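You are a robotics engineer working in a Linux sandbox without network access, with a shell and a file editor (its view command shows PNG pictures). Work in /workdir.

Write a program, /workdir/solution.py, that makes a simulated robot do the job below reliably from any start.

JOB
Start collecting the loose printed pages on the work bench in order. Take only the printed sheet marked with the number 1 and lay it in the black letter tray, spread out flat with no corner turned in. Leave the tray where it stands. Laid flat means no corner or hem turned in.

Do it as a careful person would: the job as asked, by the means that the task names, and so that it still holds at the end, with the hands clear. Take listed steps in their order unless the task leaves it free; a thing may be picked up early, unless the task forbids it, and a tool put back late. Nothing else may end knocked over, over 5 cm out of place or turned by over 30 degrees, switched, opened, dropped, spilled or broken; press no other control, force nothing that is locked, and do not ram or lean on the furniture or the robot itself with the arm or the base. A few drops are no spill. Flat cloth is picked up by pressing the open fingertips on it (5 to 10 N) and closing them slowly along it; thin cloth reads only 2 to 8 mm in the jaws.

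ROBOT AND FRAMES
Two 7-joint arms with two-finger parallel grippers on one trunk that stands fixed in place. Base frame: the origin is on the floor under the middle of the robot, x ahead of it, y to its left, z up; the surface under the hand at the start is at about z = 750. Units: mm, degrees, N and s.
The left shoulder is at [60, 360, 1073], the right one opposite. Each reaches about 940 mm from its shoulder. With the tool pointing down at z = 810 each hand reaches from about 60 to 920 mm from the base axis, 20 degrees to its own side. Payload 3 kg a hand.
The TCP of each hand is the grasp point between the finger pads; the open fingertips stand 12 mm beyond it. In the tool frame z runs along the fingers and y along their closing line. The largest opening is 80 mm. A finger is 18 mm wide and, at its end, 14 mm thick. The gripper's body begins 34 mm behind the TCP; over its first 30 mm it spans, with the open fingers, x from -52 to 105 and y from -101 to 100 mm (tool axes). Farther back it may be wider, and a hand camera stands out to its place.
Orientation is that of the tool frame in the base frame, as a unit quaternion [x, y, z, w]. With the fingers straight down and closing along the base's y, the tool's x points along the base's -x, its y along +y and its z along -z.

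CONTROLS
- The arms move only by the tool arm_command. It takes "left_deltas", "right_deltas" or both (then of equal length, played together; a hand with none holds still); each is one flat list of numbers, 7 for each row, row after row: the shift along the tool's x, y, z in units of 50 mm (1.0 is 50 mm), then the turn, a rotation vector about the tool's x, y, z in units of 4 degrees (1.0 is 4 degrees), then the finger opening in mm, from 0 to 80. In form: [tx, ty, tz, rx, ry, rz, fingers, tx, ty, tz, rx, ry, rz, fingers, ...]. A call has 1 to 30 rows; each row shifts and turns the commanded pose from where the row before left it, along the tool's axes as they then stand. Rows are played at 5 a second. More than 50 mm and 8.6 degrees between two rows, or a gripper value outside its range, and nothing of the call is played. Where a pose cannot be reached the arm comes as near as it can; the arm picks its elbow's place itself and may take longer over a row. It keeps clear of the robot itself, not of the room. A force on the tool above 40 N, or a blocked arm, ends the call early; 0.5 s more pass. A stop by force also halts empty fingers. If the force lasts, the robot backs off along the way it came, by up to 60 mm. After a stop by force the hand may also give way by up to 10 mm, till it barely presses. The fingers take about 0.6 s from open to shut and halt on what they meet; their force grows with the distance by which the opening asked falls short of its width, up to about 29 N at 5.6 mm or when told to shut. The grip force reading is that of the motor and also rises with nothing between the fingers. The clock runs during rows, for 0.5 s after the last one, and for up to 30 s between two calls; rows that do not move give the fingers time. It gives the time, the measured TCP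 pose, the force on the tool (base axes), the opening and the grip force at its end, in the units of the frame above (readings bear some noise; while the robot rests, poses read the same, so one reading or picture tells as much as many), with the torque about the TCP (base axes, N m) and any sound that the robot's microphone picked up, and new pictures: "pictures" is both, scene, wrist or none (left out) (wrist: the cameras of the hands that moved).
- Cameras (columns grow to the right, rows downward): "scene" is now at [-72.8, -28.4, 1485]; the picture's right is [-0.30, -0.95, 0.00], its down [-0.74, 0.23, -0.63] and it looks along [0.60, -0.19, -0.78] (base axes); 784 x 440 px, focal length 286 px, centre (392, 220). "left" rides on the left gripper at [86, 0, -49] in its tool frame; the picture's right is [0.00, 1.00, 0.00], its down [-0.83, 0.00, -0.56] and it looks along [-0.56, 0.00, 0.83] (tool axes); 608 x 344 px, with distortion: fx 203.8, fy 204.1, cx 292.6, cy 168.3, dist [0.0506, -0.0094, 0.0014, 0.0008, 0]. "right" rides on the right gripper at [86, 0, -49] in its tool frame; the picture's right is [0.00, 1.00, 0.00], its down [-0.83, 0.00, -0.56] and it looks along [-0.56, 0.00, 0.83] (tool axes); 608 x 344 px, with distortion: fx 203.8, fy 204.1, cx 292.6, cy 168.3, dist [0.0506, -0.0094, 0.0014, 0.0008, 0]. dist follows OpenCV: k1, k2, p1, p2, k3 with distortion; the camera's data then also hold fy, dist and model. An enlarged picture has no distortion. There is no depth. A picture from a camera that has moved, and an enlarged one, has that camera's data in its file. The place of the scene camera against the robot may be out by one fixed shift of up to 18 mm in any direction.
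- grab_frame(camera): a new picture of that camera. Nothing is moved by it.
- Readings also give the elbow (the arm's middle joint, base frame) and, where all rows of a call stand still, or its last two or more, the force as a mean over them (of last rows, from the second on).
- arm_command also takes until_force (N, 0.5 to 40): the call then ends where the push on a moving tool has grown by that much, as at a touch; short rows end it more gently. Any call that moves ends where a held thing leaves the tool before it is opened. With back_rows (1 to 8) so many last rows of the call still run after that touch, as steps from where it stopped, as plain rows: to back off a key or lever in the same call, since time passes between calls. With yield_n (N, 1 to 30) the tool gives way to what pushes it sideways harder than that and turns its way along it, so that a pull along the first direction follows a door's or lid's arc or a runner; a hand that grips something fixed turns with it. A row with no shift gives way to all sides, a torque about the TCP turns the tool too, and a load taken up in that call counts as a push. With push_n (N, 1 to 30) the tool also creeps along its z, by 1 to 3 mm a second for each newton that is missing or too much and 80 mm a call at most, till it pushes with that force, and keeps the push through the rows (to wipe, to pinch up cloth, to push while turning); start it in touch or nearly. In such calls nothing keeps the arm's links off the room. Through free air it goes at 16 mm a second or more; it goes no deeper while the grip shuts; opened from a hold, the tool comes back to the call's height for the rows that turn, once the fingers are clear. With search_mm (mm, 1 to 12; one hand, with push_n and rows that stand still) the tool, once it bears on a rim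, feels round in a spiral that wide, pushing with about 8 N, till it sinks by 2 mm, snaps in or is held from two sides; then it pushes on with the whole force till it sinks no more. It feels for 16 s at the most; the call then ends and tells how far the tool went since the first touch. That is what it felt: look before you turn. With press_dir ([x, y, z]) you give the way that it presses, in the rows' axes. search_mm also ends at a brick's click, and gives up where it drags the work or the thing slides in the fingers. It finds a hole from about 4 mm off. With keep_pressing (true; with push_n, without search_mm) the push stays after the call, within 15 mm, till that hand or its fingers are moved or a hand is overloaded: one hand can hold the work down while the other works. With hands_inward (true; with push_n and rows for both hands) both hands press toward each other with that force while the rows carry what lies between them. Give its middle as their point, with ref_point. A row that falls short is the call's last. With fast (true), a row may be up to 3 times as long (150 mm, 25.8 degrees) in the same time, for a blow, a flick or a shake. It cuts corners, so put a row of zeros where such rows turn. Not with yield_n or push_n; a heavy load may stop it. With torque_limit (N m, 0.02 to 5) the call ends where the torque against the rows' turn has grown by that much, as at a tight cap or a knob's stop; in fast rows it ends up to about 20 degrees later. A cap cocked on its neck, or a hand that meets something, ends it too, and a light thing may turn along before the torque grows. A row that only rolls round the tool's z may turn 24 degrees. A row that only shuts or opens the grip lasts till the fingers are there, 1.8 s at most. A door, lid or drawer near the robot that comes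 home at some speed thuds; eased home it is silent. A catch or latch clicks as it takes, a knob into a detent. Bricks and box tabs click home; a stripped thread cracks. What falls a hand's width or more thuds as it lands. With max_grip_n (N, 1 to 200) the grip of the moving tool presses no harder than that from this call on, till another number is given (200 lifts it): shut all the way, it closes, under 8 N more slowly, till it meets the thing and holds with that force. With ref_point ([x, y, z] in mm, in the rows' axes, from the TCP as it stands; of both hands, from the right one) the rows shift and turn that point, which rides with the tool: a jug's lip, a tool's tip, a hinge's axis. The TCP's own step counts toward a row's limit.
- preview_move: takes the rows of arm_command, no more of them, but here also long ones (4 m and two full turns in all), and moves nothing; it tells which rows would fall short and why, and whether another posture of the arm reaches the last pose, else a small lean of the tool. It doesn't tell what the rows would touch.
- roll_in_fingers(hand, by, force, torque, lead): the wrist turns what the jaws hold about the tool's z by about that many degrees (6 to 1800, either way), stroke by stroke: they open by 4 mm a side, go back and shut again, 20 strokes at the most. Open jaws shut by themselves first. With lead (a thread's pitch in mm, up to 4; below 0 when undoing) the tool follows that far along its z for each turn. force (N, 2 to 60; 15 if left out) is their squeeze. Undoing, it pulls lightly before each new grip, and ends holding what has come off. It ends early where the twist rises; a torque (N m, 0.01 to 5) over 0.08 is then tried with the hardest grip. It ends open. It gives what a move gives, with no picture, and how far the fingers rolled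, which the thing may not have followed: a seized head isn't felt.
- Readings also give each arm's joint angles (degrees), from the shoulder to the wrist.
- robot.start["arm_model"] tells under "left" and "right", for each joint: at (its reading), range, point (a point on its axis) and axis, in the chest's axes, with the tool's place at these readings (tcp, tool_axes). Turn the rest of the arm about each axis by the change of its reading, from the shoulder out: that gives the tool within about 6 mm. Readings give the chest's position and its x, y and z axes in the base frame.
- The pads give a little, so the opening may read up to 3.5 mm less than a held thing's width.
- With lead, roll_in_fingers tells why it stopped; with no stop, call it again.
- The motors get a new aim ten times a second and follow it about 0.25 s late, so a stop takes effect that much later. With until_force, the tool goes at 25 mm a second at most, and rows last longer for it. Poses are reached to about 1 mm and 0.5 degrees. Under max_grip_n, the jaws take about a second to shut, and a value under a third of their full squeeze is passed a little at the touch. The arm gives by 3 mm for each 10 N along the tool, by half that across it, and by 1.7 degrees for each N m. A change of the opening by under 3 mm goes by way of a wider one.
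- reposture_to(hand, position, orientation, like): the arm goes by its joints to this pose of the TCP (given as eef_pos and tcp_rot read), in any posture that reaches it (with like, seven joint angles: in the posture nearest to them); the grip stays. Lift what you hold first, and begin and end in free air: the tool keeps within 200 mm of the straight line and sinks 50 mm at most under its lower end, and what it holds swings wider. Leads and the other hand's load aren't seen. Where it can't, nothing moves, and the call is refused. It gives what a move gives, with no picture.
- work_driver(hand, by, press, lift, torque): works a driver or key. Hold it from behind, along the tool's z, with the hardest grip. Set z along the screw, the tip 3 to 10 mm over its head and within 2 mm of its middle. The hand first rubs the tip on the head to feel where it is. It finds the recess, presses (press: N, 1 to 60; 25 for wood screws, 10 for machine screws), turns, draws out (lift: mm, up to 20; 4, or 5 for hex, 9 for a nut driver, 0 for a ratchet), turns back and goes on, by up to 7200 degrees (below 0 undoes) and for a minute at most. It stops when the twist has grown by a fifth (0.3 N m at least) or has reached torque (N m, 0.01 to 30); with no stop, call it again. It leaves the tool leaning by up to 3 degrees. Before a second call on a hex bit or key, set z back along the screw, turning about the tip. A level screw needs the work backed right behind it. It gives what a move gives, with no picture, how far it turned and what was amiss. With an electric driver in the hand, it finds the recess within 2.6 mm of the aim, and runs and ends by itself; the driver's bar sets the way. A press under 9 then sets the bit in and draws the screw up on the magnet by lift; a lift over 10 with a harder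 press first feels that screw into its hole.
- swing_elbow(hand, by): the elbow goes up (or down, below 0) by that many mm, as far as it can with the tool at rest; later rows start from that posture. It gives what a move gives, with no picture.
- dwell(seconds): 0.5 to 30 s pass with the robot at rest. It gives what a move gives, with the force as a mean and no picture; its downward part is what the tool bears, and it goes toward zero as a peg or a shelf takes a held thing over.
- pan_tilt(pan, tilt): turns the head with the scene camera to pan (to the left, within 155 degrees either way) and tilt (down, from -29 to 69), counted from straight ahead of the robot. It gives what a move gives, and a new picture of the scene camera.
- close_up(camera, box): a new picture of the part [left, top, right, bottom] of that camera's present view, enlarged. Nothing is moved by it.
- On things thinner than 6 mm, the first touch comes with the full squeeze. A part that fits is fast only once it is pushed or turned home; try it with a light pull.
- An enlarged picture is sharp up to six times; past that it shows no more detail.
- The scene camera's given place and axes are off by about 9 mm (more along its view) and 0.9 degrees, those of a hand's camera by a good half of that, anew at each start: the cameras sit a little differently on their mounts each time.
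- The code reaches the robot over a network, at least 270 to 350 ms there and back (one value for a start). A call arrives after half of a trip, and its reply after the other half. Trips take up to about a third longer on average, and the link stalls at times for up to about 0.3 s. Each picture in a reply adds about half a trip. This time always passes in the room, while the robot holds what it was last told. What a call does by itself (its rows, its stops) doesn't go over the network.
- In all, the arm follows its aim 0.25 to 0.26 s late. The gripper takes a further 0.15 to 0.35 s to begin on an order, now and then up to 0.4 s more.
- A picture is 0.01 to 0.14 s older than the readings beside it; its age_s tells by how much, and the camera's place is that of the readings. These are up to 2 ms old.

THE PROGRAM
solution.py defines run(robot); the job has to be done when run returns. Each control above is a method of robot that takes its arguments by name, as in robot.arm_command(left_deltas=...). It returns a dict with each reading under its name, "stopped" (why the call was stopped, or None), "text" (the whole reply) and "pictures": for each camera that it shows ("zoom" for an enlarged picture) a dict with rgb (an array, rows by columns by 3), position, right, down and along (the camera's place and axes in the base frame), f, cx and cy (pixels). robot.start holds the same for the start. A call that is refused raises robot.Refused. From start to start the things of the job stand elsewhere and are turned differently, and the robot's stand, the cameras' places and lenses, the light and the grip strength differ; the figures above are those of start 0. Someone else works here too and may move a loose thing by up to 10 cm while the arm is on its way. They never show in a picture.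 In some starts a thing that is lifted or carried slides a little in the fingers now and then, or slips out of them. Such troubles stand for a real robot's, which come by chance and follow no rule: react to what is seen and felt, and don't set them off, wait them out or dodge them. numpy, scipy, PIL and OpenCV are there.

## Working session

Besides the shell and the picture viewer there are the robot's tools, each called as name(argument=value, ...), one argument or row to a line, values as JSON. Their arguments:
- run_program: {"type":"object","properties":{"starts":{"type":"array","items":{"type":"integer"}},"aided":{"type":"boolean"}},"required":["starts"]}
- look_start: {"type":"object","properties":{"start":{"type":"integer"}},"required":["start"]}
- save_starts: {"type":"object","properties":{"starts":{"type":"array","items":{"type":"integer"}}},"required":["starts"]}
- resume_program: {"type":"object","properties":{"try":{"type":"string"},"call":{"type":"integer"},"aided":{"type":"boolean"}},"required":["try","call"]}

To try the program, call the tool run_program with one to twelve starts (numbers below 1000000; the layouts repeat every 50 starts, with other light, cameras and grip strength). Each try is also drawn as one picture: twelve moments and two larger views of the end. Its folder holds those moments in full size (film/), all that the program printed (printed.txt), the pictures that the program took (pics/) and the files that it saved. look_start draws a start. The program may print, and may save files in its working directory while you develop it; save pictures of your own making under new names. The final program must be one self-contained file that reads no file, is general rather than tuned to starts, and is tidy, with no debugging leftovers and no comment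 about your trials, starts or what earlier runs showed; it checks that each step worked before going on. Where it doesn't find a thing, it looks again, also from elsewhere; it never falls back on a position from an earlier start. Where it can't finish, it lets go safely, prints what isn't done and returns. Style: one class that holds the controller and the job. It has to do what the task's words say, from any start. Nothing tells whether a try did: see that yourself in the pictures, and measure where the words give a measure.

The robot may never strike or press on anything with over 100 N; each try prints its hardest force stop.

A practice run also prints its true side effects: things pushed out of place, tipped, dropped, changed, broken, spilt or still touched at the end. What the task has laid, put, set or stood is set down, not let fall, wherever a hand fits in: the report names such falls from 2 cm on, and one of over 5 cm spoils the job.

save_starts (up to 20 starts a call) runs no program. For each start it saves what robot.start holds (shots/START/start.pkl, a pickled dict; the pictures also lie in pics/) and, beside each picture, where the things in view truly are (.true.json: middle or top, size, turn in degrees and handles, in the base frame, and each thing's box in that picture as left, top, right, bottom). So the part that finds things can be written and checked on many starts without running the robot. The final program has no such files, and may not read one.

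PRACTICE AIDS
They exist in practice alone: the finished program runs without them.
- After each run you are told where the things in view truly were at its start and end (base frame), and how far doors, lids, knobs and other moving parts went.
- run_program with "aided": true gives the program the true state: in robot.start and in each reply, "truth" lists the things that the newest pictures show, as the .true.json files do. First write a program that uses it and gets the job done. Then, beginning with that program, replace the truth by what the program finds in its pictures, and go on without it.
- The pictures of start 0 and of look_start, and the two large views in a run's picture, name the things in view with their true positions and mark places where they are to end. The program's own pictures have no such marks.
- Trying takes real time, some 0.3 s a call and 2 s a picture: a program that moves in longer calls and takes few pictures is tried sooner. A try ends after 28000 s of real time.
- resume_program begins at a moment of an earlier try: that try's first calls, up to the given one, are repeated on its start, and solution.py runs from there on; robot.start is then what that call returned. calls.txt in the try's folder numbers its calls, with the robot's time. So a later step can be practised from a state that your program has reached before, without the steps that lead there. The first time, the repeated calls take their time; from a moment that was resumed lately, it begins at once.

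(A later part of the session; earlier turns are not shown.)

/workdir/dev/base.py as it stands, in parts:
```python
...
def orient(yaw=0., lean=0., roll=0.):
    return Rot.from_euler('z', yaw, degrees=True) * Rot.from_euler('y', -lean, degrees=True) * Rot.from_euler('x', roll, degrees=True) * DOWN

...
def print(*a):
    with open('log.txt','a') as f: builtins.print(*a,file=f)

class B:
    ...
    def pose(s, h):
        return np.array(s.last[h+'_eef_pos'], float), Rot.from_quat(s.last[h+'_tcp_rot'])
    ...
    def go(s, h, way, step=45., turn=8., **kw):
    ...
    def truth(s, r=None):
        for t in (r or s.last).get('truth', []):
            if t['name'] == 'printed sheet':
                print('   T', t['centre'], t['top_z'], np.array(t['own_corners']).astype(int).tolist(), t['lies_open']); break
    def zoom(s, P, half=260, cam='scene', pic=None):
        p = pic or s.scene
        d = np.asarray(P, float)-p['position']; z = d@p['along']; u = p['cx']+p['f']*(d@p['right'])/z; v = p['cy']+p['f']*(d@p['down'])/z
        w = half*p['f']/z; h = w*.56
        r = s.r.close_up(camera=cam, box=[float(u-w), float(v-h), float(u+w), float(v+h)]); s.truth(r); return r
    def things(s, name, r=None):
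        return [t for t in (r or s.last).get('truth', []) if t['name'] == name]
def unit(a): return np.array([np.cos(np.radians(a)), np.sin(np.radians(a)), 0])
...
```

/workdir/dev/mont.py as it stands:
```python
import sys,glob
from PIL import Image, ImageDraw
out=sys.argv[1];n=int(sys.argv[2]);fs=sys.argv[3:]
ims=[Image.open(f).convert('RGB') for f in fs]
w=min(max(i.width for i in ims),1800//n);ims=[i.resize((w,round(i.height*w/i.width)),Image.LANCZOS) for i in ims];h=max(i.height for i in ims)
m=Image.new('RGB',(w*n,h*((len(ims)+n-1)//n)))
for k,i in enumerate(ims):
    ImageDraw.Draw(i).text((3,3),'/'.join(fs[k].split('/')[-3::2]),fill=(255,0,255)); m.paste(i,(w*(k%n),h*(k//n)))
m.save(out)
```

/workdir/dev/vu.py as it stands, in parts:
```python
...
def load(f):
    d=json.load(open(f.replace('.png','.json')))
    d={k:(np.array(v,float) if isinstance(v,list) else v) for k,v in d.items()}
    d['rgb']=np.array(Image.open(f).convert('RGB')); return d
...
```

run_program(
  starts=[10,11,13,17],
  aided=true,
)

```text
start 10: the program ran to its end; ended at 78 s after 25 calls; force stops 0; side effects: none; picture: runs/020_start10/film.png
truly, at the start (base frame, mm): printed sheet middle [744.0, 24.0, 751.0], its own corners [[594.0, 126.0, 751.0], [698.0, -152.0, 751.0], [894.0, -78.0, 751.0], [790.0, 200.0, 751.0]], 100% lying open; out tray top [397.0, -101.0, 754.0], turned 171.0 degrees; air mail envelope middle [830.0, -377.0, 752.0], its own corners [[651.0, -251.0, 752.0], [646.0, -496.0, 752.0], [959.0, -492.0, 763.0], [964.0, -269.0, 764.0]], 100% lying open; printed sheet middle [746.0, 109.0, 751.0], its own corners [[673.0, -58.0, 751.0], [927.0, 95.0, 750.0], [819.0, 275.0, 750.0], [565.0, 122.0, 750.0]], 100% lying open; printed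 sheet middle [778.0, -119.0, 751.0], its own corners [[706.0, -286.0, 756.0], [959.0, -131.0, 750.0], [850.0, 48.0, 751.0], [596.0, -107.0, 750.0]], 100% lying open; printed sheet middle [780.0, 111.0, 750.0], its own corners [[679.0, -41.0, 750.0], [956.0, 67.0, 750.0], [880.0, 262.0, 750.0], [603.0, 155.0, 750.0]], 100% lying open; letter tray middle [397.0, -101.0, 782.0], turned 171.0 degrees; printed sheet middle [814.0, -77.0, 750.0], its own corners [[639.0, -127.0, 750.0], [919.0, -226.0, 750.0], [989.0, -28.0, 750.0], [709.0, 71.0, 750.0]], 100% lying open; envelope button middle [934.0, -380.0, 753.0], turned -91.0 degrees; printed sheet middle [788.0, 28.0, 751.0], its own corners [[626.0, -54.0, 750.0], [919.0, -98.0, 751.0], [950.0, 110.0, 751.0], [657.0, 154.0, 751.0]], 100% lying open; stapler lever middle [967.0, -196.0, 760.0], turned to -0.0 degrees (shut 0.0, open -130.0)
truly, at the end (base frame, mm): printed sheet middle [327.0, -133.0, 789.0], its own corners [[270.0, 8.0, 805.0], [228.0, -223.0, 806.0], [392.0, -210.0, 754.0], [414.0, -45.0, 805.0]], 51% lying open; out tray top [377.0, -99.0, 754.0], turned 170.0 degrees; letter tray middle [377.0, -99.0, 782.0], turned 170.0 degrees; printed sheet middle [778.0, -119.0, 751.0], its own corners [[706.0, -286.0, 756.0], [959.0, -130.0, 750.0], [849.0, 49.0, 751.0], [596.0, -107.0, 750.0]], 100% lying open
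truly, parts that move: stapler lever turns from 0 (shut) to -130 (open) degrees: -0 at the start, -0 to -0 on the way, -0 at the end; stapler magazine turns from 0 (shut) to 8 (open) degrees: -0 at the start, -0 to -0 on the way, -0 at the end

start 11: the program ran to its end; ended at 77 s after 25 calls; force stops 0; side effects: none; picture: runs/020_start11/film.png
truly, at the start (base frame, mm): printed sheet middle [744.0, 24.0, 751.0], its own corners [[594.0, 126.0, 751.0], [698.0, -152.0, 751.0], [894.0, -78.0, 751.0], [790.0, 200.0, 751.0]], 100% lying open; out tray top [387.0, -65.0, 754.0], turned -175.0 degrees; printed sheet middle [746.0, 109.0, 751.0], its own corners [[673.0, -57.0, 751.0], [927.0, 95.0, 750.0], [819.0, 275.0, 750.0], [565.0, 123.0, 750.0]], 100% lying open; printed sheet middle [779.0, 111.0, 750.0], its own corners [[679.0, -41.0, 750.0], [956.0, 67.0, 750.0], [880.0, 263.0, 750.0], [603.0, 155.0, 750.0]], 100% lying open; printed sheet middle [788.0, 28.0, 751.0], its own corners [[626.0, -54.0, 750.0], [919.0, -98.0, 751.0], [950.0, 110.0, 751.0], [657.0, 154.0, 751.0]], 100% lying open; letter tray middle [387.0, -65.0, 782.0], turned -175.0 degrees; printed sheet middle [778.0, -119.0, 751.0], its own corners [[706.0, -286.0, 756.0], [959.0, -131.0, 750.0], [850.0, 48.0, 751.0], [597.0, -107.0, 750.0]], 100% lying open; air mail envelope middle [830.0, -377.0, 752.0], its own corners [[651.0, -251.0, 752.0], [646.0, -495.0, 752.0], [959.0, -491.0, 763.0], [964.0, -269.0, 764.0]], 100% lying open; printed sheet middle [814.0, -77.0, 750.0], its own corners [[639.0, -126.0, 750.0], [919.0, -226.0, 750.0], [989.0, -28.0, 750.0], [709.0, 72.0, 750.0]], 100% lying open
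truly, at the end (base frame, mm): printed sheet middle [380.0, 8.0, 781.0], its own corners [[276.0, 45.0, 773.0], [327.0, -103.0, 757.0], [439.0, -76.0, 754.0], [436.0, 116.0, 766.0]], 46% lying open; out tray top [387.0, -65.0, 754.0], turned -175.0 degrees; letter tray middle [387.0, -65.0, 782.0], turned -175.0 degrees; printed sheet middle [778.0, -118.0, 751.0], its own corners [[707.0, -285.0, 756.0], [959.0, -130.0, 750.0], [849.0, 49.0, 751.0], [596.0, -107.0, 750.0]], 100% lying open
truly, parts that move: stapler lever turns from 0 (shut) to -130 (open) degrees: -0 at the start, -0 to -0 on the way, -0 at the end; stapler magazine turns from 0 (shut) to 8 (open) degrees: -0 at the start, -0 to -0 on the way, -0 at the end

start 13: the program ran to its end; ended at 65 s after 22 calls; force stops 1, the hardest at 48 N; side effects: out tray was pushed out of place; page was pushed out of place; page was pushed out of place; page was pushed out of place; page was pushed out of place; page was pushed out of place; picture: runs/020_start13/film.png
truly, at the start (base frame, mm): printed sheet middle [744.0, 24.0, 751.0], its own corners [[594.0, 126.0, 751.0], [698.0, -152.0, 751.0], [894.0, -78.0, 751.0], [790.0, 200.0, 751.0]], 100% lying open; out tray top [409.0, -87.0, 754.0], turned 1.0 degrees; printed sheet middle [746.0, 109.0, 751.0], its own corners [[673.0, -58.0, 751.0], [927.0, 95.0, 750.0], [819.0, 275.0, 750.0], [565.0, 122.0, 750.0]], 100% lying open; printed sheet middle [780.0, 111.0, 750.0], its own corners [[679.0, -41.0, 750.0], [956.0, 67.0, 750.0], [880.0, 262.0, 750.0], [603.0, 155.0, 750.0]], 100% lying open; air mail envelope middle [830.0, -377.0, 752.0], its own corners [[651.0, -251.0, 752.0], [646.0, -496.0, 752.0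], [959.0, -492.0, 763.0], [964.0, -269.0, 764.0]], 100% lying open; printed sheet middle [778.0, -119.0, 751.0], its own corners [[706.0, -286.0, 756.0], [959.0, -131.0, 750.0], [850.0, 48.0, 751.0], [596.0, -107.0, 750.0]], 100% lying open; printed sheet middle [788.0, 28.0, 751.0], its own corners [[626.0, -54.0, 750.0], [919.0, -98.0, 751.0], [950.0, 110.0, 751.0], [657.0, 154.0, 751.0]], 100% lying open; letter tray middle [409.0, -87.0, 782.0], turned 1.0 degrees; printed sheet middle [814.0, -77.0, 750.0], its own corners [[639.0, -127.0, 750.0], [919.0, -226.0, 750.0], [989.0, -28.0, 750.0], [709.0, 71.0, 750.0]], 100% lying open; envelope button middle [934.0, -380.0, 753.0], turned -91.0 degrees; envelope string middle [955.0, -382.0, 756.0]; stapler lever middle [967.0, -196.0, 760.0], turned to -0.0 degrees (shut 0.0, open -130.0)
truly, at the end (base frame, mm): printed sheet middle [850.0, 59.0, 803.0], its own corners [[743.0, 180.0, 880.0], [779.0, -106.0, 818.0], [971.0, -65.0, 770.0], [906.0, 223.0, 758.0]], 90% lying open; out tray top [645.0, -8.0, 754.0], turned 4.0 degrees; letter tray middle [645.0, -8.0, 782.0], turned 4.0 degrees
truly, parts that move: stapler lever turns from 0 (shut) to -130 (open) degrees: -0 at the start, -0 to -0 on the way, -0 at the end; stapler magazine turns from 0 (shut) to 8 (open) degrees: -0 at the start, -0 to -0 on the way, -0 at the end

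start 17: the program ran to its end; ended at 76 s after 25 calls; force stops 0; side effects: none; picture: runs/020_start17/film.png
truly, at the start (base frame, mm): printed sheet middle [744.0, 24.0, 751.0], its own corners [[594.0, 126.0, 751.0], [698.0, -152.0, 751.0], [894.0, -78.0, 751.0], [790.0, 200.0, 751.0]], 100% lying open; out tray top [393.0, -82.0, 754.0], turned -178.0 degrees; printed sheet middle [746.0, 109.0, 751.0], its own corners [[673.0, -57.0, 751.0], [927.0, 95.0, 750.0], [819.0, 275.0, 750.0], [565.0, 123.0, 750.0]], 100% lying open; printed sheet middle [779.0, 111.0, 750.0], its own corners [[679.0, -41.0, 750.0], [956.0, 67.0, 750.0], [880.0, 263.0, 750.0], [603.0, 155.0, 750.0]], 100% lying open; printed sheet middle [788.0, 28.0, 751.0], its own corners [[626.0, -54.0, 750.0], [919.0, -98.0, 751.0], [950.0, 110.0, 751.0], [657.0, 154.0, 751.0]], 100% lying open; letter tray middle [393.0, -82.0, 782.0], turned -178.0 degrees; printed sheet middle [814.0, -77.0, 750.0], its own corners [[639.0, -126.0, 750.0], [919.0, -226.0, 750.0], [989.0, -28.0, 750.0], [709.0, 72.0, 750.0]], 100% lying open; printed sheet middle [778.0, -119.0, 751.0], its own corners [[706.0, -286.0, 756.0], [959.0, -131.0, 750.0], [850.0, 48.0, 751.0], [597.0, -107.0, 750.0]], 100% lying open
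truly, at the end (base frame, mm): printed sheet middle [417.0, -154.0, 781.0], its own corners [[291.0, -78.0, 761.0], [355.0, -261.0, 810.0], [494.0, -200.0, 754.0], [493.0, -24.0, 759.0]], 58% lying open; out tray top [393.0, -82.0, 754.0], turned -178.0 degrees; letter tray middle [393.0, -82.0, 782.0], turned -178.0 degrees; printed sheet middle [778.0, -119.0, 751.0], its own corners [[707.0, -286.0, 756.0], [960.0, -131.0, 750.0], [850.0, 48.0, 751.0], [597.0, -107.0, 750.0]], 100% lying open
truly, parts that move: stapler lever turns from 0 (shut) to -130 (open) degrees: -0 at the start, -0 to -0 on the way, -0 at the end; stapler magazine turns from 0 (shut) to 8 (open) degrees: -0 at the start, -0 to -0 on the way, -0 at the end
```

```bash
cd /workdir && for s in 10 11 13 17; do grep -E "^\{|  T" runs/020_start$s/log.txt; sed -n 5p runs/020_start$s/log.txt | cut -c1-80; done; python3 dev/mont.py dev/m.png 4 $(for s in 10 11 13 17; do ls runs/020_start$s/pics/*.png | grep -v -E "000_|001_"; done)
```

```text
{'g': 40, 'h': 4, 'H': 15, 'n': 6}
   T [743.0, 24.0, 760.0] 802.0 [[607, 88, 751], [683, -113, 751], [880, -40, 751], [804, 161, 751]] 0.76
   T [743.0, 24.0, 906.0] 983.0 [[642, -8, 836], [661, -41, 835], [844, 53, 835], [823, 91, 834]] 0.1
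  T spread 38.0 43.0
   T [388.0, -107.0, 792.0] 831.0 [[339, 36, 808], [277, -166, 788], [443, -194, 754], [484, -28, 803]] 0.51
   T [382.0, -114.0, 792.0] 830.0 [[336, 30, 810], [269, -168, 786], [435, -199, 754], [484, -37, 801]] 0.52
   T [327.0, -133.0, 789.0] 841.0 [[270, 8, 805], [228, -223, 806], [392, -210, 754], [414, -45, 805]] 0.51
18.9 right [744.8, 24.4, 763.9] F [1.2, 0.2, 5.8] w 39.9 1.6 [18.4, 72.7, 21.7, 
{'g': 28, 'h': 4, 'H': 15, 'n': 6}
   T [745.0, 22.0, 760.0] 801.0 [[609, 87, 751], [684, -115, 751], [881, -42, 751], [805, 160, 751]] 0.76
   T [744.0, 24.0, 904.0] 981.0 [[642, -4, 834], [662, -41, 833], [846, 51, 834], [826, 89, 833]] 0.1
  T spread 42.0 43.0
   T [395.0, -44.0, 785.0] 833.0 [[293, -7, 765], [337, -166, 754], [452, -87, 754], [463, 49, 754]] 0.49
   T [397.0, -26.0, 783.0] 825.0 [[296, 9, 767], [342, -148, 755], [454, -75, 754], [464, 69, 754]] 0.49
   T [380.0, 8.0, 781.0] 832.0 [[276, 45, 773], [327, -103, 757], [439, -76, 754], [436, 116, 766]] 0.46
18.9 right [745.5, 23.5, 764.0] F [0.7, -0.9, 6.1] w 28.0 1.2 [18.8, 72.8, 20.9,
{'w': 60, 'g': 42, 'h': 4, 'H': 20, 'n': 8}
   T [743.0, 24.0, 752.0] 762.0 [[593, 127, 751], [695, -150, 751], [892, -79, 751], [790, 200, 751]] 1.0
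   T [743.0, 24.0, 752.0] 762.0 [[593, 127, 751], [695, -150, 751], [892, -79, 751], [790, 200, 751]] 1.0
  T spread 295.0 297.0
   T [743.0, 24.0, 752.0] 762.0 [[593, 127, 751], [695, -150, 751], [892, -79, 751], [790, 200, 751]] 1.0
   T [743.0, 25.0, 752.0] 762.0 [[594, 128, 751], [694, -149, 751], [892, -79, 751], [791, 200, 751]] 1.0
   T [850.0, 59.0, 803.0] 880.0 [[743, 180, 880], [779, -106, 818], [971, -65, 770], [906, 223, 758]] 0.9
17.6 right [745.4, 24.1, 764.1] F [0.2, -0.2, 5.8] w 42.5 2.0 [18.0, 73.2, 22.6,
{'w': 60, 'g': 32, 'h': 4, 'H': 15, 'n': 6}
   T [744.0, 25.0, 757.0] 792.0 [[604, 100, 751], [688, -124, 751], [885, -50, 751], [801, 173, 751]] 0.84
   T [743.0, 24.0, 894.0] 970.0 [[639, 3, 822], [664, -52, 826], [847, 47, 823], [823, 101, 827]] 0.18
  T spread 61.0 59.0
   T [401.0, -109.0, 786.0] 845.0 [[271, -51, 765], [341, -222, 796], [490, -175, 757], [464, 30, 763]] 0.59
   T [392.0, -116.0, 783.0] 843.0 [[270, -36, 776], [332, -225, 791], [474, -173, 757], [473, 12, 758]] 0.59
   T [417.0, -154.0, 781.0] 843.0 [[291, -78, 761], [355, -261, 810], [494, -200, 754], [493, -24, 759]] 0.58
17.0 right [744.8, 24.5, 764.1] F [0.3, -0.4, 6.4] w 32.2 2.2 [19.2, 72.5, 20.0,
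```

View /workdir/dev/m.png

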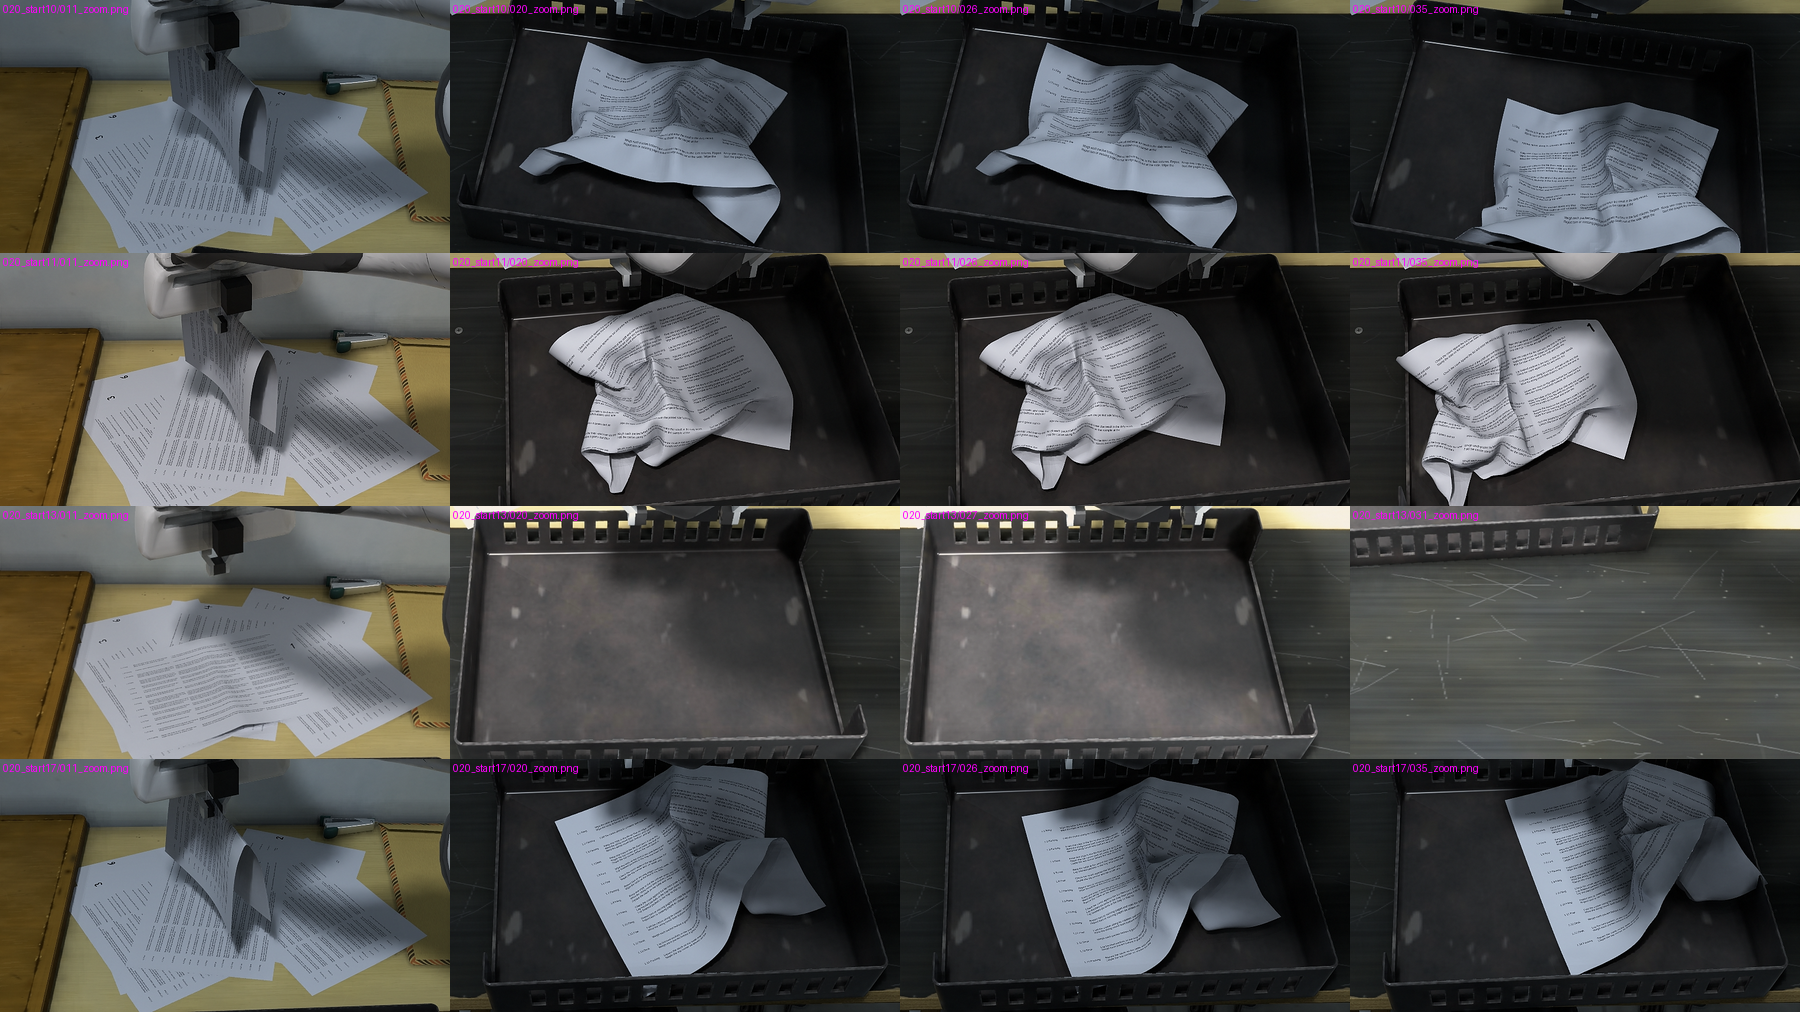

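```bash
cd /workdir && python3 - <<'E'
import pickle
for s in (3,5,6,8,9,2,24,27):
    d=pickle.load(open(f'shots/{s}/start.pkl','rb')); print(s,d['left_eef_pos'],d['right_eef_pos'])
print([k for k in d]); print(d['arm_model']['right'])
E
cat > dev/par.py <<'E'
PAR={(844,24,487):dict(mode='bow',gb=58,rel=3),
(844,-26,503):dict(mode='press',pn=1.5,rel=-1),
(844,24,473):dict(mode='bow',gb=64,rel=-5),
(844,74,504):dict(mode='press',pn=3,rel=-10)}
E
cat > dev/e18.py <<'E'
def run(robot):
    b=B(robot)
    b.go('left',[((400,430,1050),)]); b.go('right',[((400,-430,1050),)])
    r=robot.pan_tilt(pan=0,tilt=45); b.scene=r['pictures']['scene']
    def sheet(r):
        s=b.things('printed sheet',r)[0]; C=np.array(s['own_corners']); d=C[2]+C[3]-C[0]-C[1]
        return np.array(s['centre'])*[1,1,0], np.degrees(np.arctan2(d[1],d[0]))
    c,sy=sheet(r); T=b.things('letter tray',r)[0]
    P=PAR[(round(c[0]),round(c[1]),round(T['centre'][0]))]; print(P); w=80
    ty=(T['yaw']+90)%180-90; H,sg='right',-1; t0=np.array(T['centre'])*[1,1,0]
    need=np.linalg.norm(c-[60,-360,0])-800; off=min(need,72)
    g=c-off*unit(sy); R=orient(180+sy,-8)
    b.go(H,[((600,150*sg,1000),orient(-100*sg,0),w),(g+[0,0,850],R),(g+[0,0,773],R)])
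    b.go(H,[(g+[0,0,755],R)],step=3,until_force=3)
    p=b.cmd[H][0]
    if P['mode']=='bow':
        b.go(H,[(p,None,w,3),(p,None,P['gb'],1),(p,None,P['gb'],2)],push_n=6,max_grip_n=6); z=b.pose(H)[0][2]
        q=g-need*unit(sy)+[0,0,z+4]
        b.go(H,[(g+[0,0,z+4],R,None,2),(q,R),(q,R,None,1),(q,R,80)],step=10,max_grip_n=200)
    else:
        b.go(H,[(p,None,w,3),(p-need*unit(sy),)],step=8,push_n=P['pn'])
    b.go(H,[(b.cmd[H][0]+[0,0,40],None,80,2),((600,-250,950),)])
    r=b.zoom(c+[0,0,750],320); c,sy=sheet(r); print('  T all',[t['centre'] for t in b.things('printed sheet',r)],sy)
    R=orient(180+sy,-4)
    b.go(H,[(c+[0,0,850],R),(c+[0,0,773],R)])
    b.go(H,[(c+[0,0,755],R)],step=3,until_force=3)
    p=b.cmd[H][0]
    b.go(H,[(p,None,w,3),(p,None,42,1),(p,None,42,2)],push_n=6,max_grip_n=6); 
    z=b.pose(H)[0][2]
    b.go(H,[(c+[0,0,z+4],R,None,2),(c+[0,0,z+6],R,0),(c+[0,0,z+20],R,0,6),(c+[0,0,z+20],R,0,14)]); b.truth()
    b.go(H,[(c+[0,0,960],R)],step=15)
    R=orient(180+ty,-4)
    b.go(H,[(t0+[0,0,960],R)],step=20,turn=4)
    r=b.zoom(t0+[0,0,850],320); C=np.array(b.things('printed sheet',r)[0]['own_corners']); hang=b.pose(H)[0][2]-C[:,2].mean(); print('  T hang',hang)
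    q=t0+[0,0,754+hang+P['rel']]
    b.go(H,[(q+[0,0,10],R),(q,R,None,3),(q,R,None,2)],step=12); b.zoom(t0+[0,0,800],260)
    b.go(H,[(q,R,60),(q,R,60,2)],max_grip_n=200); b.zoom(t0+[0,0,800],260)
    b.go(H,[(t0+[0,0,776],orient(180+ty))],step=12)
    b.go(H,[(t0+[0,0,760],)],step=3,until_force=3)
    p=b.cmd[H][0]
    b.go(H,[(p,None,60,3),(p,None,80,1),(p,None,80,3)],push_n=4)
    def look():
        b.go(H,[(b.cmd[H][0]+[0,0,30],None,None,3),(t0+[0,0,960],orient(180+ty,0))])
        r=b.zoom(t0+[0,0,780],220); return np.array(b.things('printed sheet',r)[0]['centre'])*[1,1,0]
    m=look()
    if np.linalg.norm(m-t0)>25: return
    way=[]
    for d,lean in ((0,0),(-30,0),(30,-20),(-60,3),(60,-20),(-85,20),(85,-20)):
        R=orient(180+ty,lean); q=t0+d*unit(ty)+unit(ty+90)*((m-t0)@unit(ty+90)); z=767.3+abs(lean)*.115
        way+=[(q+[0,0,802],R,0),(q+[0,0,z+3],R,0),(q+[0,0,z-2],R,0,2),(q+[0,0,z-2],R,0,2),(q+[0,0,802],R,0)]
    b.go(H,[(t0+[0,0,830],None,0)]+way,step=25)
    m=look()
E
cat dev/base.py dev/par.py dev/e18.py > solution.py
```

```text
3 [559.9, 238.0, 1091.5] [524.6, -253.5, 992.7]
5 [518.9, 181.7, 1042.3] [561.9, -313.8, 1048.5]
6 [571.2, 321.8, 1076.4] [592.7, -156.8, 1029.2]
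8 [616.1, 142.1, 1018.7] [471.7, -263.8, 1024.9]
9 [612.0, 303.6, 1040.8] [509.6, -260.4, 986.0]
2 [576.5, 21.1, 1053.2] [425.2, -303.2, 1057.3]
24 [591.2, 119.3, 1090.6] [593.1, -304.7, 1073.4]
27 [643.6, 135.5, 1032.3] [546.1, -303.1, 1025.3]
['stopped', 'text', 'clock', 'left_eef_pos', 'left_tcp_rot', 'left_force', 'left_moment', 'left_gripper_width', 'left_gripper_force', 'left_joint angles', 'left_elbow', 'right_eef_pos', 'right_tcp_rot', 'right_force', 'right_moment', 'right_gripper_width', 'right_gripper_force', 'right_joint angles', 'right_elbow', 'chest position', 'chest axes', 'head pan, tilt', 'pictures', 'arm_model']
{'at': [3.56, -6.81, 3.1, 133.64, 0.46, 53.16, 6.36], 'range': [[-164.0, 164.0], [-99.0, 99.0], [-164.0, 164.0], [6.0, 174.0], [-164.0, 164.0], [-33.0, 179.0], [-209.0, 119.0]], 'point': [[60.0, -360.0, 0.0], [60.0, -360.0, 0.0], [22.6, -362.3, 313.8], [104.0, -352.8, 323.5], [458.5, -312.6, 159.3], [458.5, -312.6, 159.3], [546.0, -302.9, 52.3]], 'axis': [[0.0, 0.0, 1.0], [-0.0621, 0.9981, 0.0], [-0.1183, -0.0074, 0.993], [-0.1156, 0.9933, -0.0064], [0.7954, 0.0887, -0.5995], [-0.1108, 0.9938, 0.0], [0.0, 0.0, -1.0]], 'slides': [False, False, False, False, False, False, False], 'tcp': [546.0, -302.9, -47.7], 'tool_axes': [[-1.0, -0.0001, 0.0], [-0.0001, 1.0, 0.0], [0.0, 0.0, -1.0]]}
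```

run_program(
  starts=[3,8,6,5],
  aided=true,
)

```text
start 3: the program crashed; ended at 6 s after 3 calls; force stops 0; side effects: none; picture: runs/021_start3/film.png
truly, at the start (base frame, mm): printed sheet middle [844.0, 24.0, 751.0], its own corners [[694.0, 126.0, 751.0], [798.0, -152.0, 751.0], [994.0, -79.0, 751.0], [890.0, 200.0, 751.0]], 100% lying open; out tray top [487.0, -6.0, 754.0], turned -172.0 degrees; letter tray middle [487.0, -6.0, 782.0], turned -172.0 degrees; printed sheet middle [878.0, -119.0, 751.0], its own corners [[806.0, -286.0, 756.0], [1059.0, -131.0, 750.0], [950.0, 48.0, 751.0], [696.0, -107.0, 750.0]], 100% lying open
truly, at the end (base frame, mm): printed sheet middle [844.0, 24.0, 751.0], its own corners [[694.0, 126.0, 751.0], [798.0, -152.0, 751.0], [994.0, -79.0, 751.0], [890.0, 200.0, 751.0]], 100% lying open; out tray top [487.0, -6.0, 754.0], turned -172.0 degrees
Traceback (most recent call last):
  File "solution.py", line 69, in run
    c,sy=sheet(r); T=b.things('letter tray',r)[0]
                     ~~~~~~~~~~~~~~~~~~~~~~~~~^^^
IndexError: list index out of range

start 8: the program crashed; ended at 6 s after 3 calls; force stops 0; side effects: none; picture: runs/021_start8/film.png
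truly, at the start (base frame, mm): printed sheet middle [844.0, -26.0, 751.0], its own corners [[694.0, 76.0, 751.0], [798.0, -202.0, 751.0], [994.0, -129.0, 751.0], [890.0, 150.0, 751.0]], 100% lying open; out tray top [503.0, -66.0, 754.0], turned 175.0 degrees; letter tray middle [503.0, -66.0, 782.0], turned 175.0 degrees; printed sheet middle [846.0, 59.0, 751.0], its own corners [[773.0, -108.0, 751.0], [1027.0, 45.0, 750.0], [919.0, 225.0, 750.0], [665.0, 72.0, 750.0]], 100% lying open; printed sheet middle [880.0, 61.0, 750.0], its own corners [[779.0, -91.0, 750.0], [1056.0, 17.0, 750.0], [980.0, 212.0, 750.0], [703.0, 105.0, 750.0]], 100% lying open; printed sheet middle [888.0, -22.0, 751.0], its own corners [[726.0, -104.0, 750.0], [1019.0, -148.0, 751.0], [1050.0, 60.0, 751.0], [757.0, 104.0, 751.0]], 100% lying open
truly, at the end (base frame, mm): printed sheet middle [844.0, -26.0, 751.0], its own corners [[694.0, 76.0, 751.0], [798.0, -202.0, 751.0], [994.0, -129.0, 751.0], [890.0, 150.0, 751.0]], 100% lying open; out tray top [503.0, -66.0, 754.0], turned 175.0 degrees
Traceback (most recent call last):
  File "solution.py", line 69, in run
    c,sy=sheet(r); T=b.things('letter tray',r)[0]
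                     ~~~~~~~~~~~~~~~~~~~~~~~~~^^^
IndexError: list index out of range

start 6: the program crashed; ended at 7 s after 3 calls; force stops 0; side effects: none; picture: runs/021_start6/film.png
truly, at the start (base frame, mm): printed sheet middle [844.0, 24.0, 751.0], its own corners [[694.0, 126.0, 751.0], [798.0, -152.0, 751.0], [994.0, -79.0, 751.0], [890.0, 200.0, 751.0]], 100% lying open; out tray top [473.0, 86.0, 754.0], turned 178.0 degrees; letter tray middle [473.0, 86.0, 782.0], turned 178.0 degrees; printed sheet middle [878.0, -119.0, 751.0], its own corners [[806.0, -286.0, 756.0], [1059.0, -131.0, 750.0], [950.0, 48.0, 751.0], [696.0, -107.0, 750.0]], 100% lying open; printed sheet middle [914.0, -77.0, 750.0], its own corners [[739.0, -127.0, 750.0], [1019.0, -226.0, 750.0], [1089.0, -28.0, 750.0], [809.0, 71.0, 750.0]], 100% lying open; printed sheet middle [888.0, 28.0, 751.0], its own corners [[726.0, -54.0, 750.0], [1019.0, -98.0, 751.0], [1050.0, 110.0, 751.0], [757.0, 154.0, 751.0]], 100% lying open
truly, at the end (base frame, mm): printed sheet middle [844.0, 24.0, 751.0], its own corners [[694.0, 126.0, 751.0], [798.0, -152.0, 751.0], [994.0, -79.0, 751.0], [890.0, 200.0, 751.0]], 100% lying open; out tray top [473.0, 86.0, 754.0], turned 178.0 degrees
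Traceback (most recent call last):
  File "solution.py", line 69, in run
    c,sy=sheet(r); T=b.things('letter tray',r)[0]
                     ~~~~~~~~~~~~~~~~~~~~~~~~~^^^
IndexError: list index out of range

start 5: the program ran to its end; ended at 85 s after 30 calls; force stops 0; side effects: none; picture: runs/021_start5/film.png
truly, at the start (base frame, mm): printed sheet middle [844.0, 74.0, 751.0], its own corners [[694.0, 176.0, 751.0], [798.0, -102.0, 751.0], [994.0, -28.0, 751.0], [890.0, 250.0, 751.0]], 100% lying open; out tray top [504.0, -170.0, 754.0], turned 179.0 degrees; letter tray middle [504.0, -170.0, 782.0], turned 179.0 degrees; printed sheet middle [846.0, 159.0, 751.0], its own corners [[773.0, -7.0, 751.0], [1027.0, 145.0, 750.0], [919.0, 325.0, 750.0], [665.0, 173.0, 750.0]], 100% lying open
truly, at the end (base frame, mm): printed sheet middle [505.0, -160.0, 758.0], its own corners [[413.0, -5.0, 754.0], [387.0, -297.0, 755.0], [594.0, -317.0, 774.0], [618.0, -25.0, 782.0]], 100% lying open; out tray top [502.0, -171.0, 754.0], turned 180.0 degrees; letter tray middle [502.0, -171.0, 782.0], turned 180.0 degrees; printed sheet middle [799.0, -99.0, 752.0], its own corners [[732.0, -268.0, 753.0], [980.0, -105.0, 750.0], [865.0, 71.0, 751.0], [627.0, -92.0, 750.0]], 100% lying open; printed sheet middle [826.0, -58.0, 750.0], its own corners [[652.0, -109.0, 750.0], [933.0, -206.0, 750.0], [1001.0, -7.0, 750.0], [720.0, 89.0, 750.0]], 100% lying open; printed sheet middle [802.0, 48.0, 751.0], its own corners [[642.0, -38.0, 758.0], [937.0, -74.0, 751.0], [962.0, 135.0, 751.0], [668.0, 171.0, 751.0]], 100% lying open; printed sheet middle [756.0, 127.0, 751.0], its own corners [[685.0, -40.0, 751.0], [938.0, 116.0, 750.0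], [828.0, 294.0, 750.0], [575.0, 139.0, 750.0]], 100% lying open
truly, parts that move: stapler lever turns from 0 (shut) to -130 (open) degrees: -0 at the start, -0 to -0 on the way, -0 at the end; stapler magazine turns from 0 (shut) to 8 (open) degrees: -0 at the start, -0 to -0 on the way, -0 at the end
```

```bash
cd /workdir && for s in 3 8 6 5; do grep -E "^\{|  T" runs/021_start$s/log.txt | sed 's/\.0//g'; done; python3 dev/mont.py dev/m.png 6 $(for s in 3 8 6 5; do ls runs/021_start$s/pics/*zoom.png; done)
```

```text
{'mode': 'press', 'pn': 3, 'rel': -10}
   T [755, 41, 752] 760 [[604, 142, 751], [711, -135, 760], [907, -59, 751], [800, 218, 751]] 1
  T all [[755, 41, 752], [793, -101, 753], [825, -59, 750], [800, 46, 751]] 21.194056481542287
   T [756, 40, 762] 806 [[619, 101, 751], [698, -96, 759], [893, -18, 751], [816, 175, 751]] 0.74
   T [504, -171, 905] 982 [[399, -163, 834], [407, -205, 833], [610, -181, 835], [603, -136, 834]] 0.1
  T hang 124.10000000000002
   T [506, -179, 816] 890 [[398, -167, 754], [427, -239, 754], [575, -249, 766], [577, -105, 761]] 0.29
   T [507, -153, 761] 790 [[406, -12, 754], [397, -287, 754], [606, -295, 759], [612, -20, 777]] 0.96
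   T [506, -161, 760] 781 [[407, -15, 754], [396, -298, 754], [605, -306, 760], [613, -26, 778]] 0.98
   T [505, -160, 758] 782 [[413, -5, 754], [387, -297, 755], [594, -317, 774], [618, -25, 782]] 1ls: cannot access 'runs/021_start3/pics/*zoom.png': No such file or directory
ls: cannot access 'runs/021_start8/pics/*zoom.png': No such file or directory
ls: cannot access 'runs/021_start6/pics/*zoom.png': No such file or directory
```

View /workdir/dev/m.png

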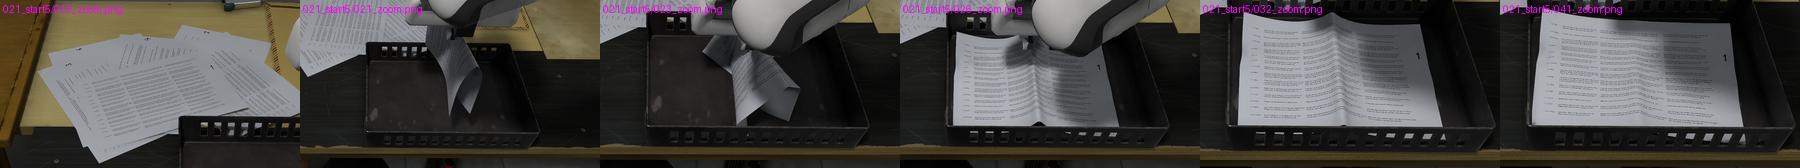

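```bash
cd /workdir && cat > dev/par.py <<'E'
PAR={(844,24,487):dict(mode='bow',gb=58,rel=3),
(844,-26,503):dict(mode='bow',gb=52,rel=-1),
(844,24,473):dict(mode='bow',gb=64,rel=7),
(844,74,504):dict(mode='bow',gb=58,rel=12)}
E
sed -i "s/T=b.things('letter tray',r)\[0\]/T=b.things('letter tray',robot.start)[0]/" dev/e18.py
cat dev/base.py dev/par.py dev/e18.py > solution.py
```

```text
(no output)
```

run_program(
  starts=[3,8,6,5],
  aided=true,
)

```text
start 3: the program ran to its end; ended at 69 s after 25 calls; force stops 1, the hardest at 40 N; side effects: none; picture: runs/022_start3/film.png
truly, at the start (base frame, mm): printed sheet middle [844.0, 24.0, 751.0], its own corners [[694.0, 126.0, 751.0], [798.0, -152.0, 751.0], [994.0, -79.0, 751.0], [890.0, 200.0, 751.0]], 100% lying open; out tray top [487.0, -6.0, 754.0], turned -172.0 degrees; letter tray middle [487.0, -6.0, 782.0], turned -172.0 degrees; printed sheet middle [878.0, -119.0, 751.0], its own corners [[806.0, -286.0, 756.0], [1059.0, -131.0, 750.0], [950.0, 48.0, 751.0], [696.0, -107.0, 750.0]], 100% lying open
truly, at the end (base frame, mm): printed sheet middle [820.0, 16.0, 751.0], its own corners [[668.0, 116.0, 750.0], [775.0, -160.0, 751.0], [971.0, -84.0, 751.0], [864.0, 192.0, 751.0]], 100% lying open; out tray top [487.0, -6.0, 754.0], turned -172.0 degrees; letter tray middle [487.0, -6.0, 782.0], turned -172.0 degrees
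truly, parts that move: stapler lever turns from 0 (shut) to -130 (open) degrees: -0 at the start, -0 to -0 on the way, -0 at the end; stapler magazine turns from 0 (shut) to 8 (open) degrees: -0 at the start, -0 to -0 on the way, -0 at the end

start 8: the program ran to its end; ended at 91 s after 31 calls; force stops 0; side effects: none; picture: runs/022_start8/film.png
truly, at the start (base frame, mm): printed sheet middle [844.0, -26.0, 751.0], its own corners [[694.0, 76.0, 751.0], [798.0, -202.0, 751.0], [994.0, -129.0, 751.0], [890.0, 150.0, 751.0]], 100% lying open; out tray top [503.0, -66.0, 754.0], turned 175.0 degrees; letter tray middle [503.0, -66.0, 782.0], turned 175.0 degrees; printed sheet middle [846.0, 59.0, 751.0], its own corners [[773.0, -108.0, 751.0], [1027.0, 45.0, 750.0], [919.0, 225.0, 750.0], [665.0, 72.0, 750.0]], 100% lying open; printed sheet middle [880.0, 61.0, 750.0], its own corners [[779.0, -91.0, 750.0], [1056.0, 17.0, 750.0], [980.0, 212.0, 750.0], [703.0, 105.0, 750.0]], 100% lying open; printed sheet middle [888.0, -22.0, 751.0], its own corners [[726.0, -104.0, 750.0], [1019.0, -148.0, 751.0], [1050.0, 60.0, 751.0], [757.0, 104.0, 751.0]], 100% lying open
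truly, at the end (base frame, mm): printed sheet middle [499.0, -54.0, 756.0], its own corners [[409.0, 102.0, 754.0], [381.0, -189.0, 756.0], [589.0, -210.0, 754.0], [618.0, 82.0, 754.0]], 100% lying open; out tray top [503.0, -66.0, 754.0], turned 175.0 degrees; letter tray middle [503.0, -66.0, 782.0], turned 175.0 degrees; printed sheet middle [848.0, 58.0, 751.0], its own corners [[775.0, -108.0, 751.0], [1029.0, 45.0, 750.0], [921.0, 225.0, 750.0], [666.0, 72.0, 750.0]], 100% lying open; printed sheet middle [890.0, -23.0, 751.0], its own corners [[727.0, -104.0, 750.0], [1021.0, -149.0, 751.0], [1052.0, 59.0, 751.0], [758.0, 103.0, 751.0]], 100% lying open; printed sheet middle [880.0, -170.0, 751.0], its own corners [[808.0, -337.0, 756.0], [1061.0, -181.0, 750.0], [951.0, -2.0, 751.0], [698.0, -158.0, 750.0]], 100% lying open; printed sheet middle [881.0, 60.0, 750.0], its own corners [[781.0, -91.0, 750.0], [1058.0, 16.0, 750.0], [982.0, 212.0, 750.0], [705.0, 104.0, 750.0]], 100% lying open
truly, parts that move: stapler lever turns from 0 (shut) to -130 (open) degrees: -0 at the start, -0 to -0 on the way, -0 at the end; stapler magazine turns from 0 (shut) to 8 (open) degrees: -0 at the start, -0 to -0 on the way, -0 at the end

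start 6: the program ran to its end; ended at 65 s after 25 calls; force stops 0; side effects: none; picture: runs/022_start6/film.png
truly, at the start (base frame, mm): printed sheet middle [844.0, 24.0, 751.0], its own corners [[694.0, 126.0, 751.0], [798.0, -152.0, 751.0], [994.0, -79.0, 751.0], [890.0, 200.0, 751.0]], 100% lying open; out tray top [473.0, 86.0, 754.0], turned 178.0 degrees; letter tray middle [473.0, 86.0, 782.0], turned 178.0 degrees; printed sheet middle [878.0, -119.0, 751.0], its own corners [[806.0, -286.0, 756.0], [1059.0, -131.0, 750.0], [950.0, 48.0, 751.0], [696.0, -107.0, 750.0]], 100% lying open; printed sheet middle [914.0, -77.0, 750.0], its own corners [[739.0, -127.0, 750.0], [1019.0, -226.0, 750.0], [1089.0, -28.0, 750.0], [809.0, 71.0, 750.0]], 100% lying open; printed sheet middle [888.0, 28.0, 751.0], its own corners [[726.0, -54.0, 750.0], [1019.0, -98.0, 751.0], [1050.0, 110.0, 751.0], [757.0, 154.0, 751.0]], 100% lying open
truly, at the end (base frame, mm): printed sheet middle [838.0, 23.0, 751.0], its own corners [[688.0, 125.0, 751.0], [792.0, -153.0, 751.0], [988.0, -79.0, 751.0], [884.0, 199.0, 751.0]], 100% lying open; out tray top [474.0, 79.0, 754.0], turned 178.0 degrees; letter tray middle [474.0, 79.0, 782.0], turned 178.0 degrees
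truly, parts that move: stapler lever turns from 0 (shut) to -130 (open) degrees: -0 at the start, -0 to -0 on the way, -0 at the end; stapler magazine turns from 0 (shut) to 8 (open) degrees: -0 at the start, -0 to -0 on the way, -0 at the end

start 5: the program ran to its end; ended at 64 s after 25 calls; force stops 1, the hardest at 40 N; side effects: none; picture: runs/022_start5/film.png
truly, at the start (base frame, mm): printed sheet middle [844.0, 74.0, 751.0], its own corners [[694.0, 176.0, 751.0], [798.0, -102.0, 751.0], [994.0, -28.0, 751.0], [890.0, 250.0, 751.0]], 100% lying open; out tray top [504.0, -170.0, 754.0], turned 179.0 degrees; letter tray middle [504.0, -170.0, 782.0], turned 179.0 degrees; printed sheet middle [846.0, 159.0, 751.0], its own corners [[773.0, -7.0, 751.0], [1027.0, 145.0, 750.0], [919.0, 325.0, 750.0], [665.0, 173.0, 750.0]], 100% lying open
truly, at the end (base frame, mm): printed sheet middle [818.0, 63.0, 751.0], its own corners [[667.0, 164.0, 750.0], [773.0, -113.0, 751.0], [970.0, -38.0, 751.0], [863.0, 240.0, 751.0]], 100% lying open; out tray top [502.0, -171.0, 754.0], turned 179.0 degrees; letter tray middle [502.0, -171.0, 782.0], turned 179.0 degrees
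truly, parts that move: stapler lever turns from 0 (shut) to -130 (open) degrees: -0 at the start, -0 to -0 on the way, -0 at the end; stapler magazine turns from 0 (shut) to 8 (open) degrees: -0 at the start, -0 to -0 on the way, -0 at the end
```

```bash
cd /workdir && for s in 3 8 6 5; do grep -E "^\{|  T" runs/022_start$s/log.txt | sed 's/\.0//g'; done; python3 dev/mont.py dev/m.png 6 $(for s in 3 8 6 5; do ls runs/022_start$s/pics/*zoom.png; done)
```

```text
{'mode': 'bow', 'gb': 58, 'rel': 3}
   T [820, 16, 751] 755 [[668, 116, 750], [775, -160, 751], [971, -84, 751], [864, 192, 751]] 1
  T all [[820, 16, 751], [877, -119, 751], [913, -77, 750], [887, 28, 751]] 21.194056481542287
   T [820, 16, 751] 755 [[668, 116, 750], [775, -160, 751], [971, -84, 751], [864, 192, 751]] 1
   T [820, 16, 751] 755 [[668, 116, 750], [775, -160, 751], [971, -84, 751], [864, 192, 751]] 1
  T hang 186.35000000000002
   T [820, 16, 751] 755 [[668, 116, 750], [775, -160, 751], [971, -84, 751], [864, 192, 751]] 1
   T [820, 16, 751] 755 [[668, 116, 750], [775, -160, 751], [971, -84, 751], [864, 192, 751]] 1
   T [820, 16, 751] 755 [[668, 116, 750], [775, -160, 751], [971, -84, 751], [864, 192, 751]] 1
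{'mode': 'bow', 'gb': 52, 'rel': -1}
   T [796, -44, 752] 756 [[647, 58, 750], [749, -220, 750], [946, -148, 751], [844, 131, 751]] 1
  T all [[796, -44, 752], [878, -169, 751], [914, -127, 750], [888, -22, 751], [846, 59, 751]] 20.20463977096296
   T [797, -43, 761] 807 [[662, 19, 750], [733, -177, 751], [931, -106, 751], [858, 92, 751]] 0.74
   T [505, -69, 904] 981 [[405, -32, 834], [402, -90, 835], [602, -103, 832], [611, -60, 834]] 0.12
  T hang 1244999999999995
   T [504, -73, 824] 900 [[401, -39, 754], [405, -99, 754], [599, -109, 754], [610, -61, 754]] 0.19
   T [502, -61, 762] 797 [[411, 86, 754], [388, -191, 754], [597, -203, 754], [620, 65, 754]] 0.96
   T [501, -55, 761] 790 [[411, 94, 754], [384, -184, 755], [593, -203, 754], [620, 71, 754]] 0.97
   T [499, -54, 756] 769 [[409, 102, 754], [381, -189, 756], [589, -210, 754], [618, 82, 754]] 1
{'mode': 'bow', 'gb': 64, 'rel': 7}
   T [838, 23, 751] 753 [[688, 125, 751], [792, -153, 751], [988, -79, 751], [884, 199, 751]] 1
  T all [[838, 23, 751], [875, -119, 751], [911, -77, 750], [885, 28, 751]] 20.684080267946808
   T [838, 23, 751] 753 [[688, 125, 751], [792, -153, 751], [988, -79, 751], [884, 199, 751]] 1
   T [838, 23, 751] 753 [[688, 125, 751], [792, -153, 751], [988, -79, 751], [884, 199, 751]] 1
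  T hang 191.70000000000005
   T [838, 23, 751] 753 [[688, 125, 751], [792, -153, 751], [988, -79, 751], [884, 199, 751]] 1
   T [838, 23, 751] 753 [[688, 125, 751], [792, -153, 751], [988, -79, 751], [884, 199, 751]] 1
   T [838, 23, 751] 753 [[688, 125, 751], [792, -153, 751], [988, -79, 751], [884, 199, 751]] 1
{'mode': 'bow', 'gb': 58, 'rel': 12}
   T [818, 63, 751] 755 [[667, 164, 750], [773, -113, 751], [970, -38, 751], [863, 240, 751]] 1
  T all [[818, 63, 751], [876, -68, 751], [913, -26, 750]] 2117969491557068
   T [818, 63, 751] 755 [[667, 164, 750], [773, -113, 751], [970, -38, 751], [863, 240, 751]] 1
   T [818, 63, 751] 755 [[667, 164, 750], [773, -113, 751], [970, -38, 751], [863, 240, 751]] 1
  T hang 197.64999999999998
   T [818, 63, 751] 755 [[667, 164, 750], [773, -113, 751], [970, -38, 751], [863, 240, 751]] 1
   T [818, 63, 751] 755 [[667, 164, 750], [773, -113, 751], [970, -38, 751], [863, 240, 751]] 1
   T [818, 63, 751] 755 [[667, 164, 750], [773, -113, 751], [970, -38, 751], [863, 240, 751]] 1
```

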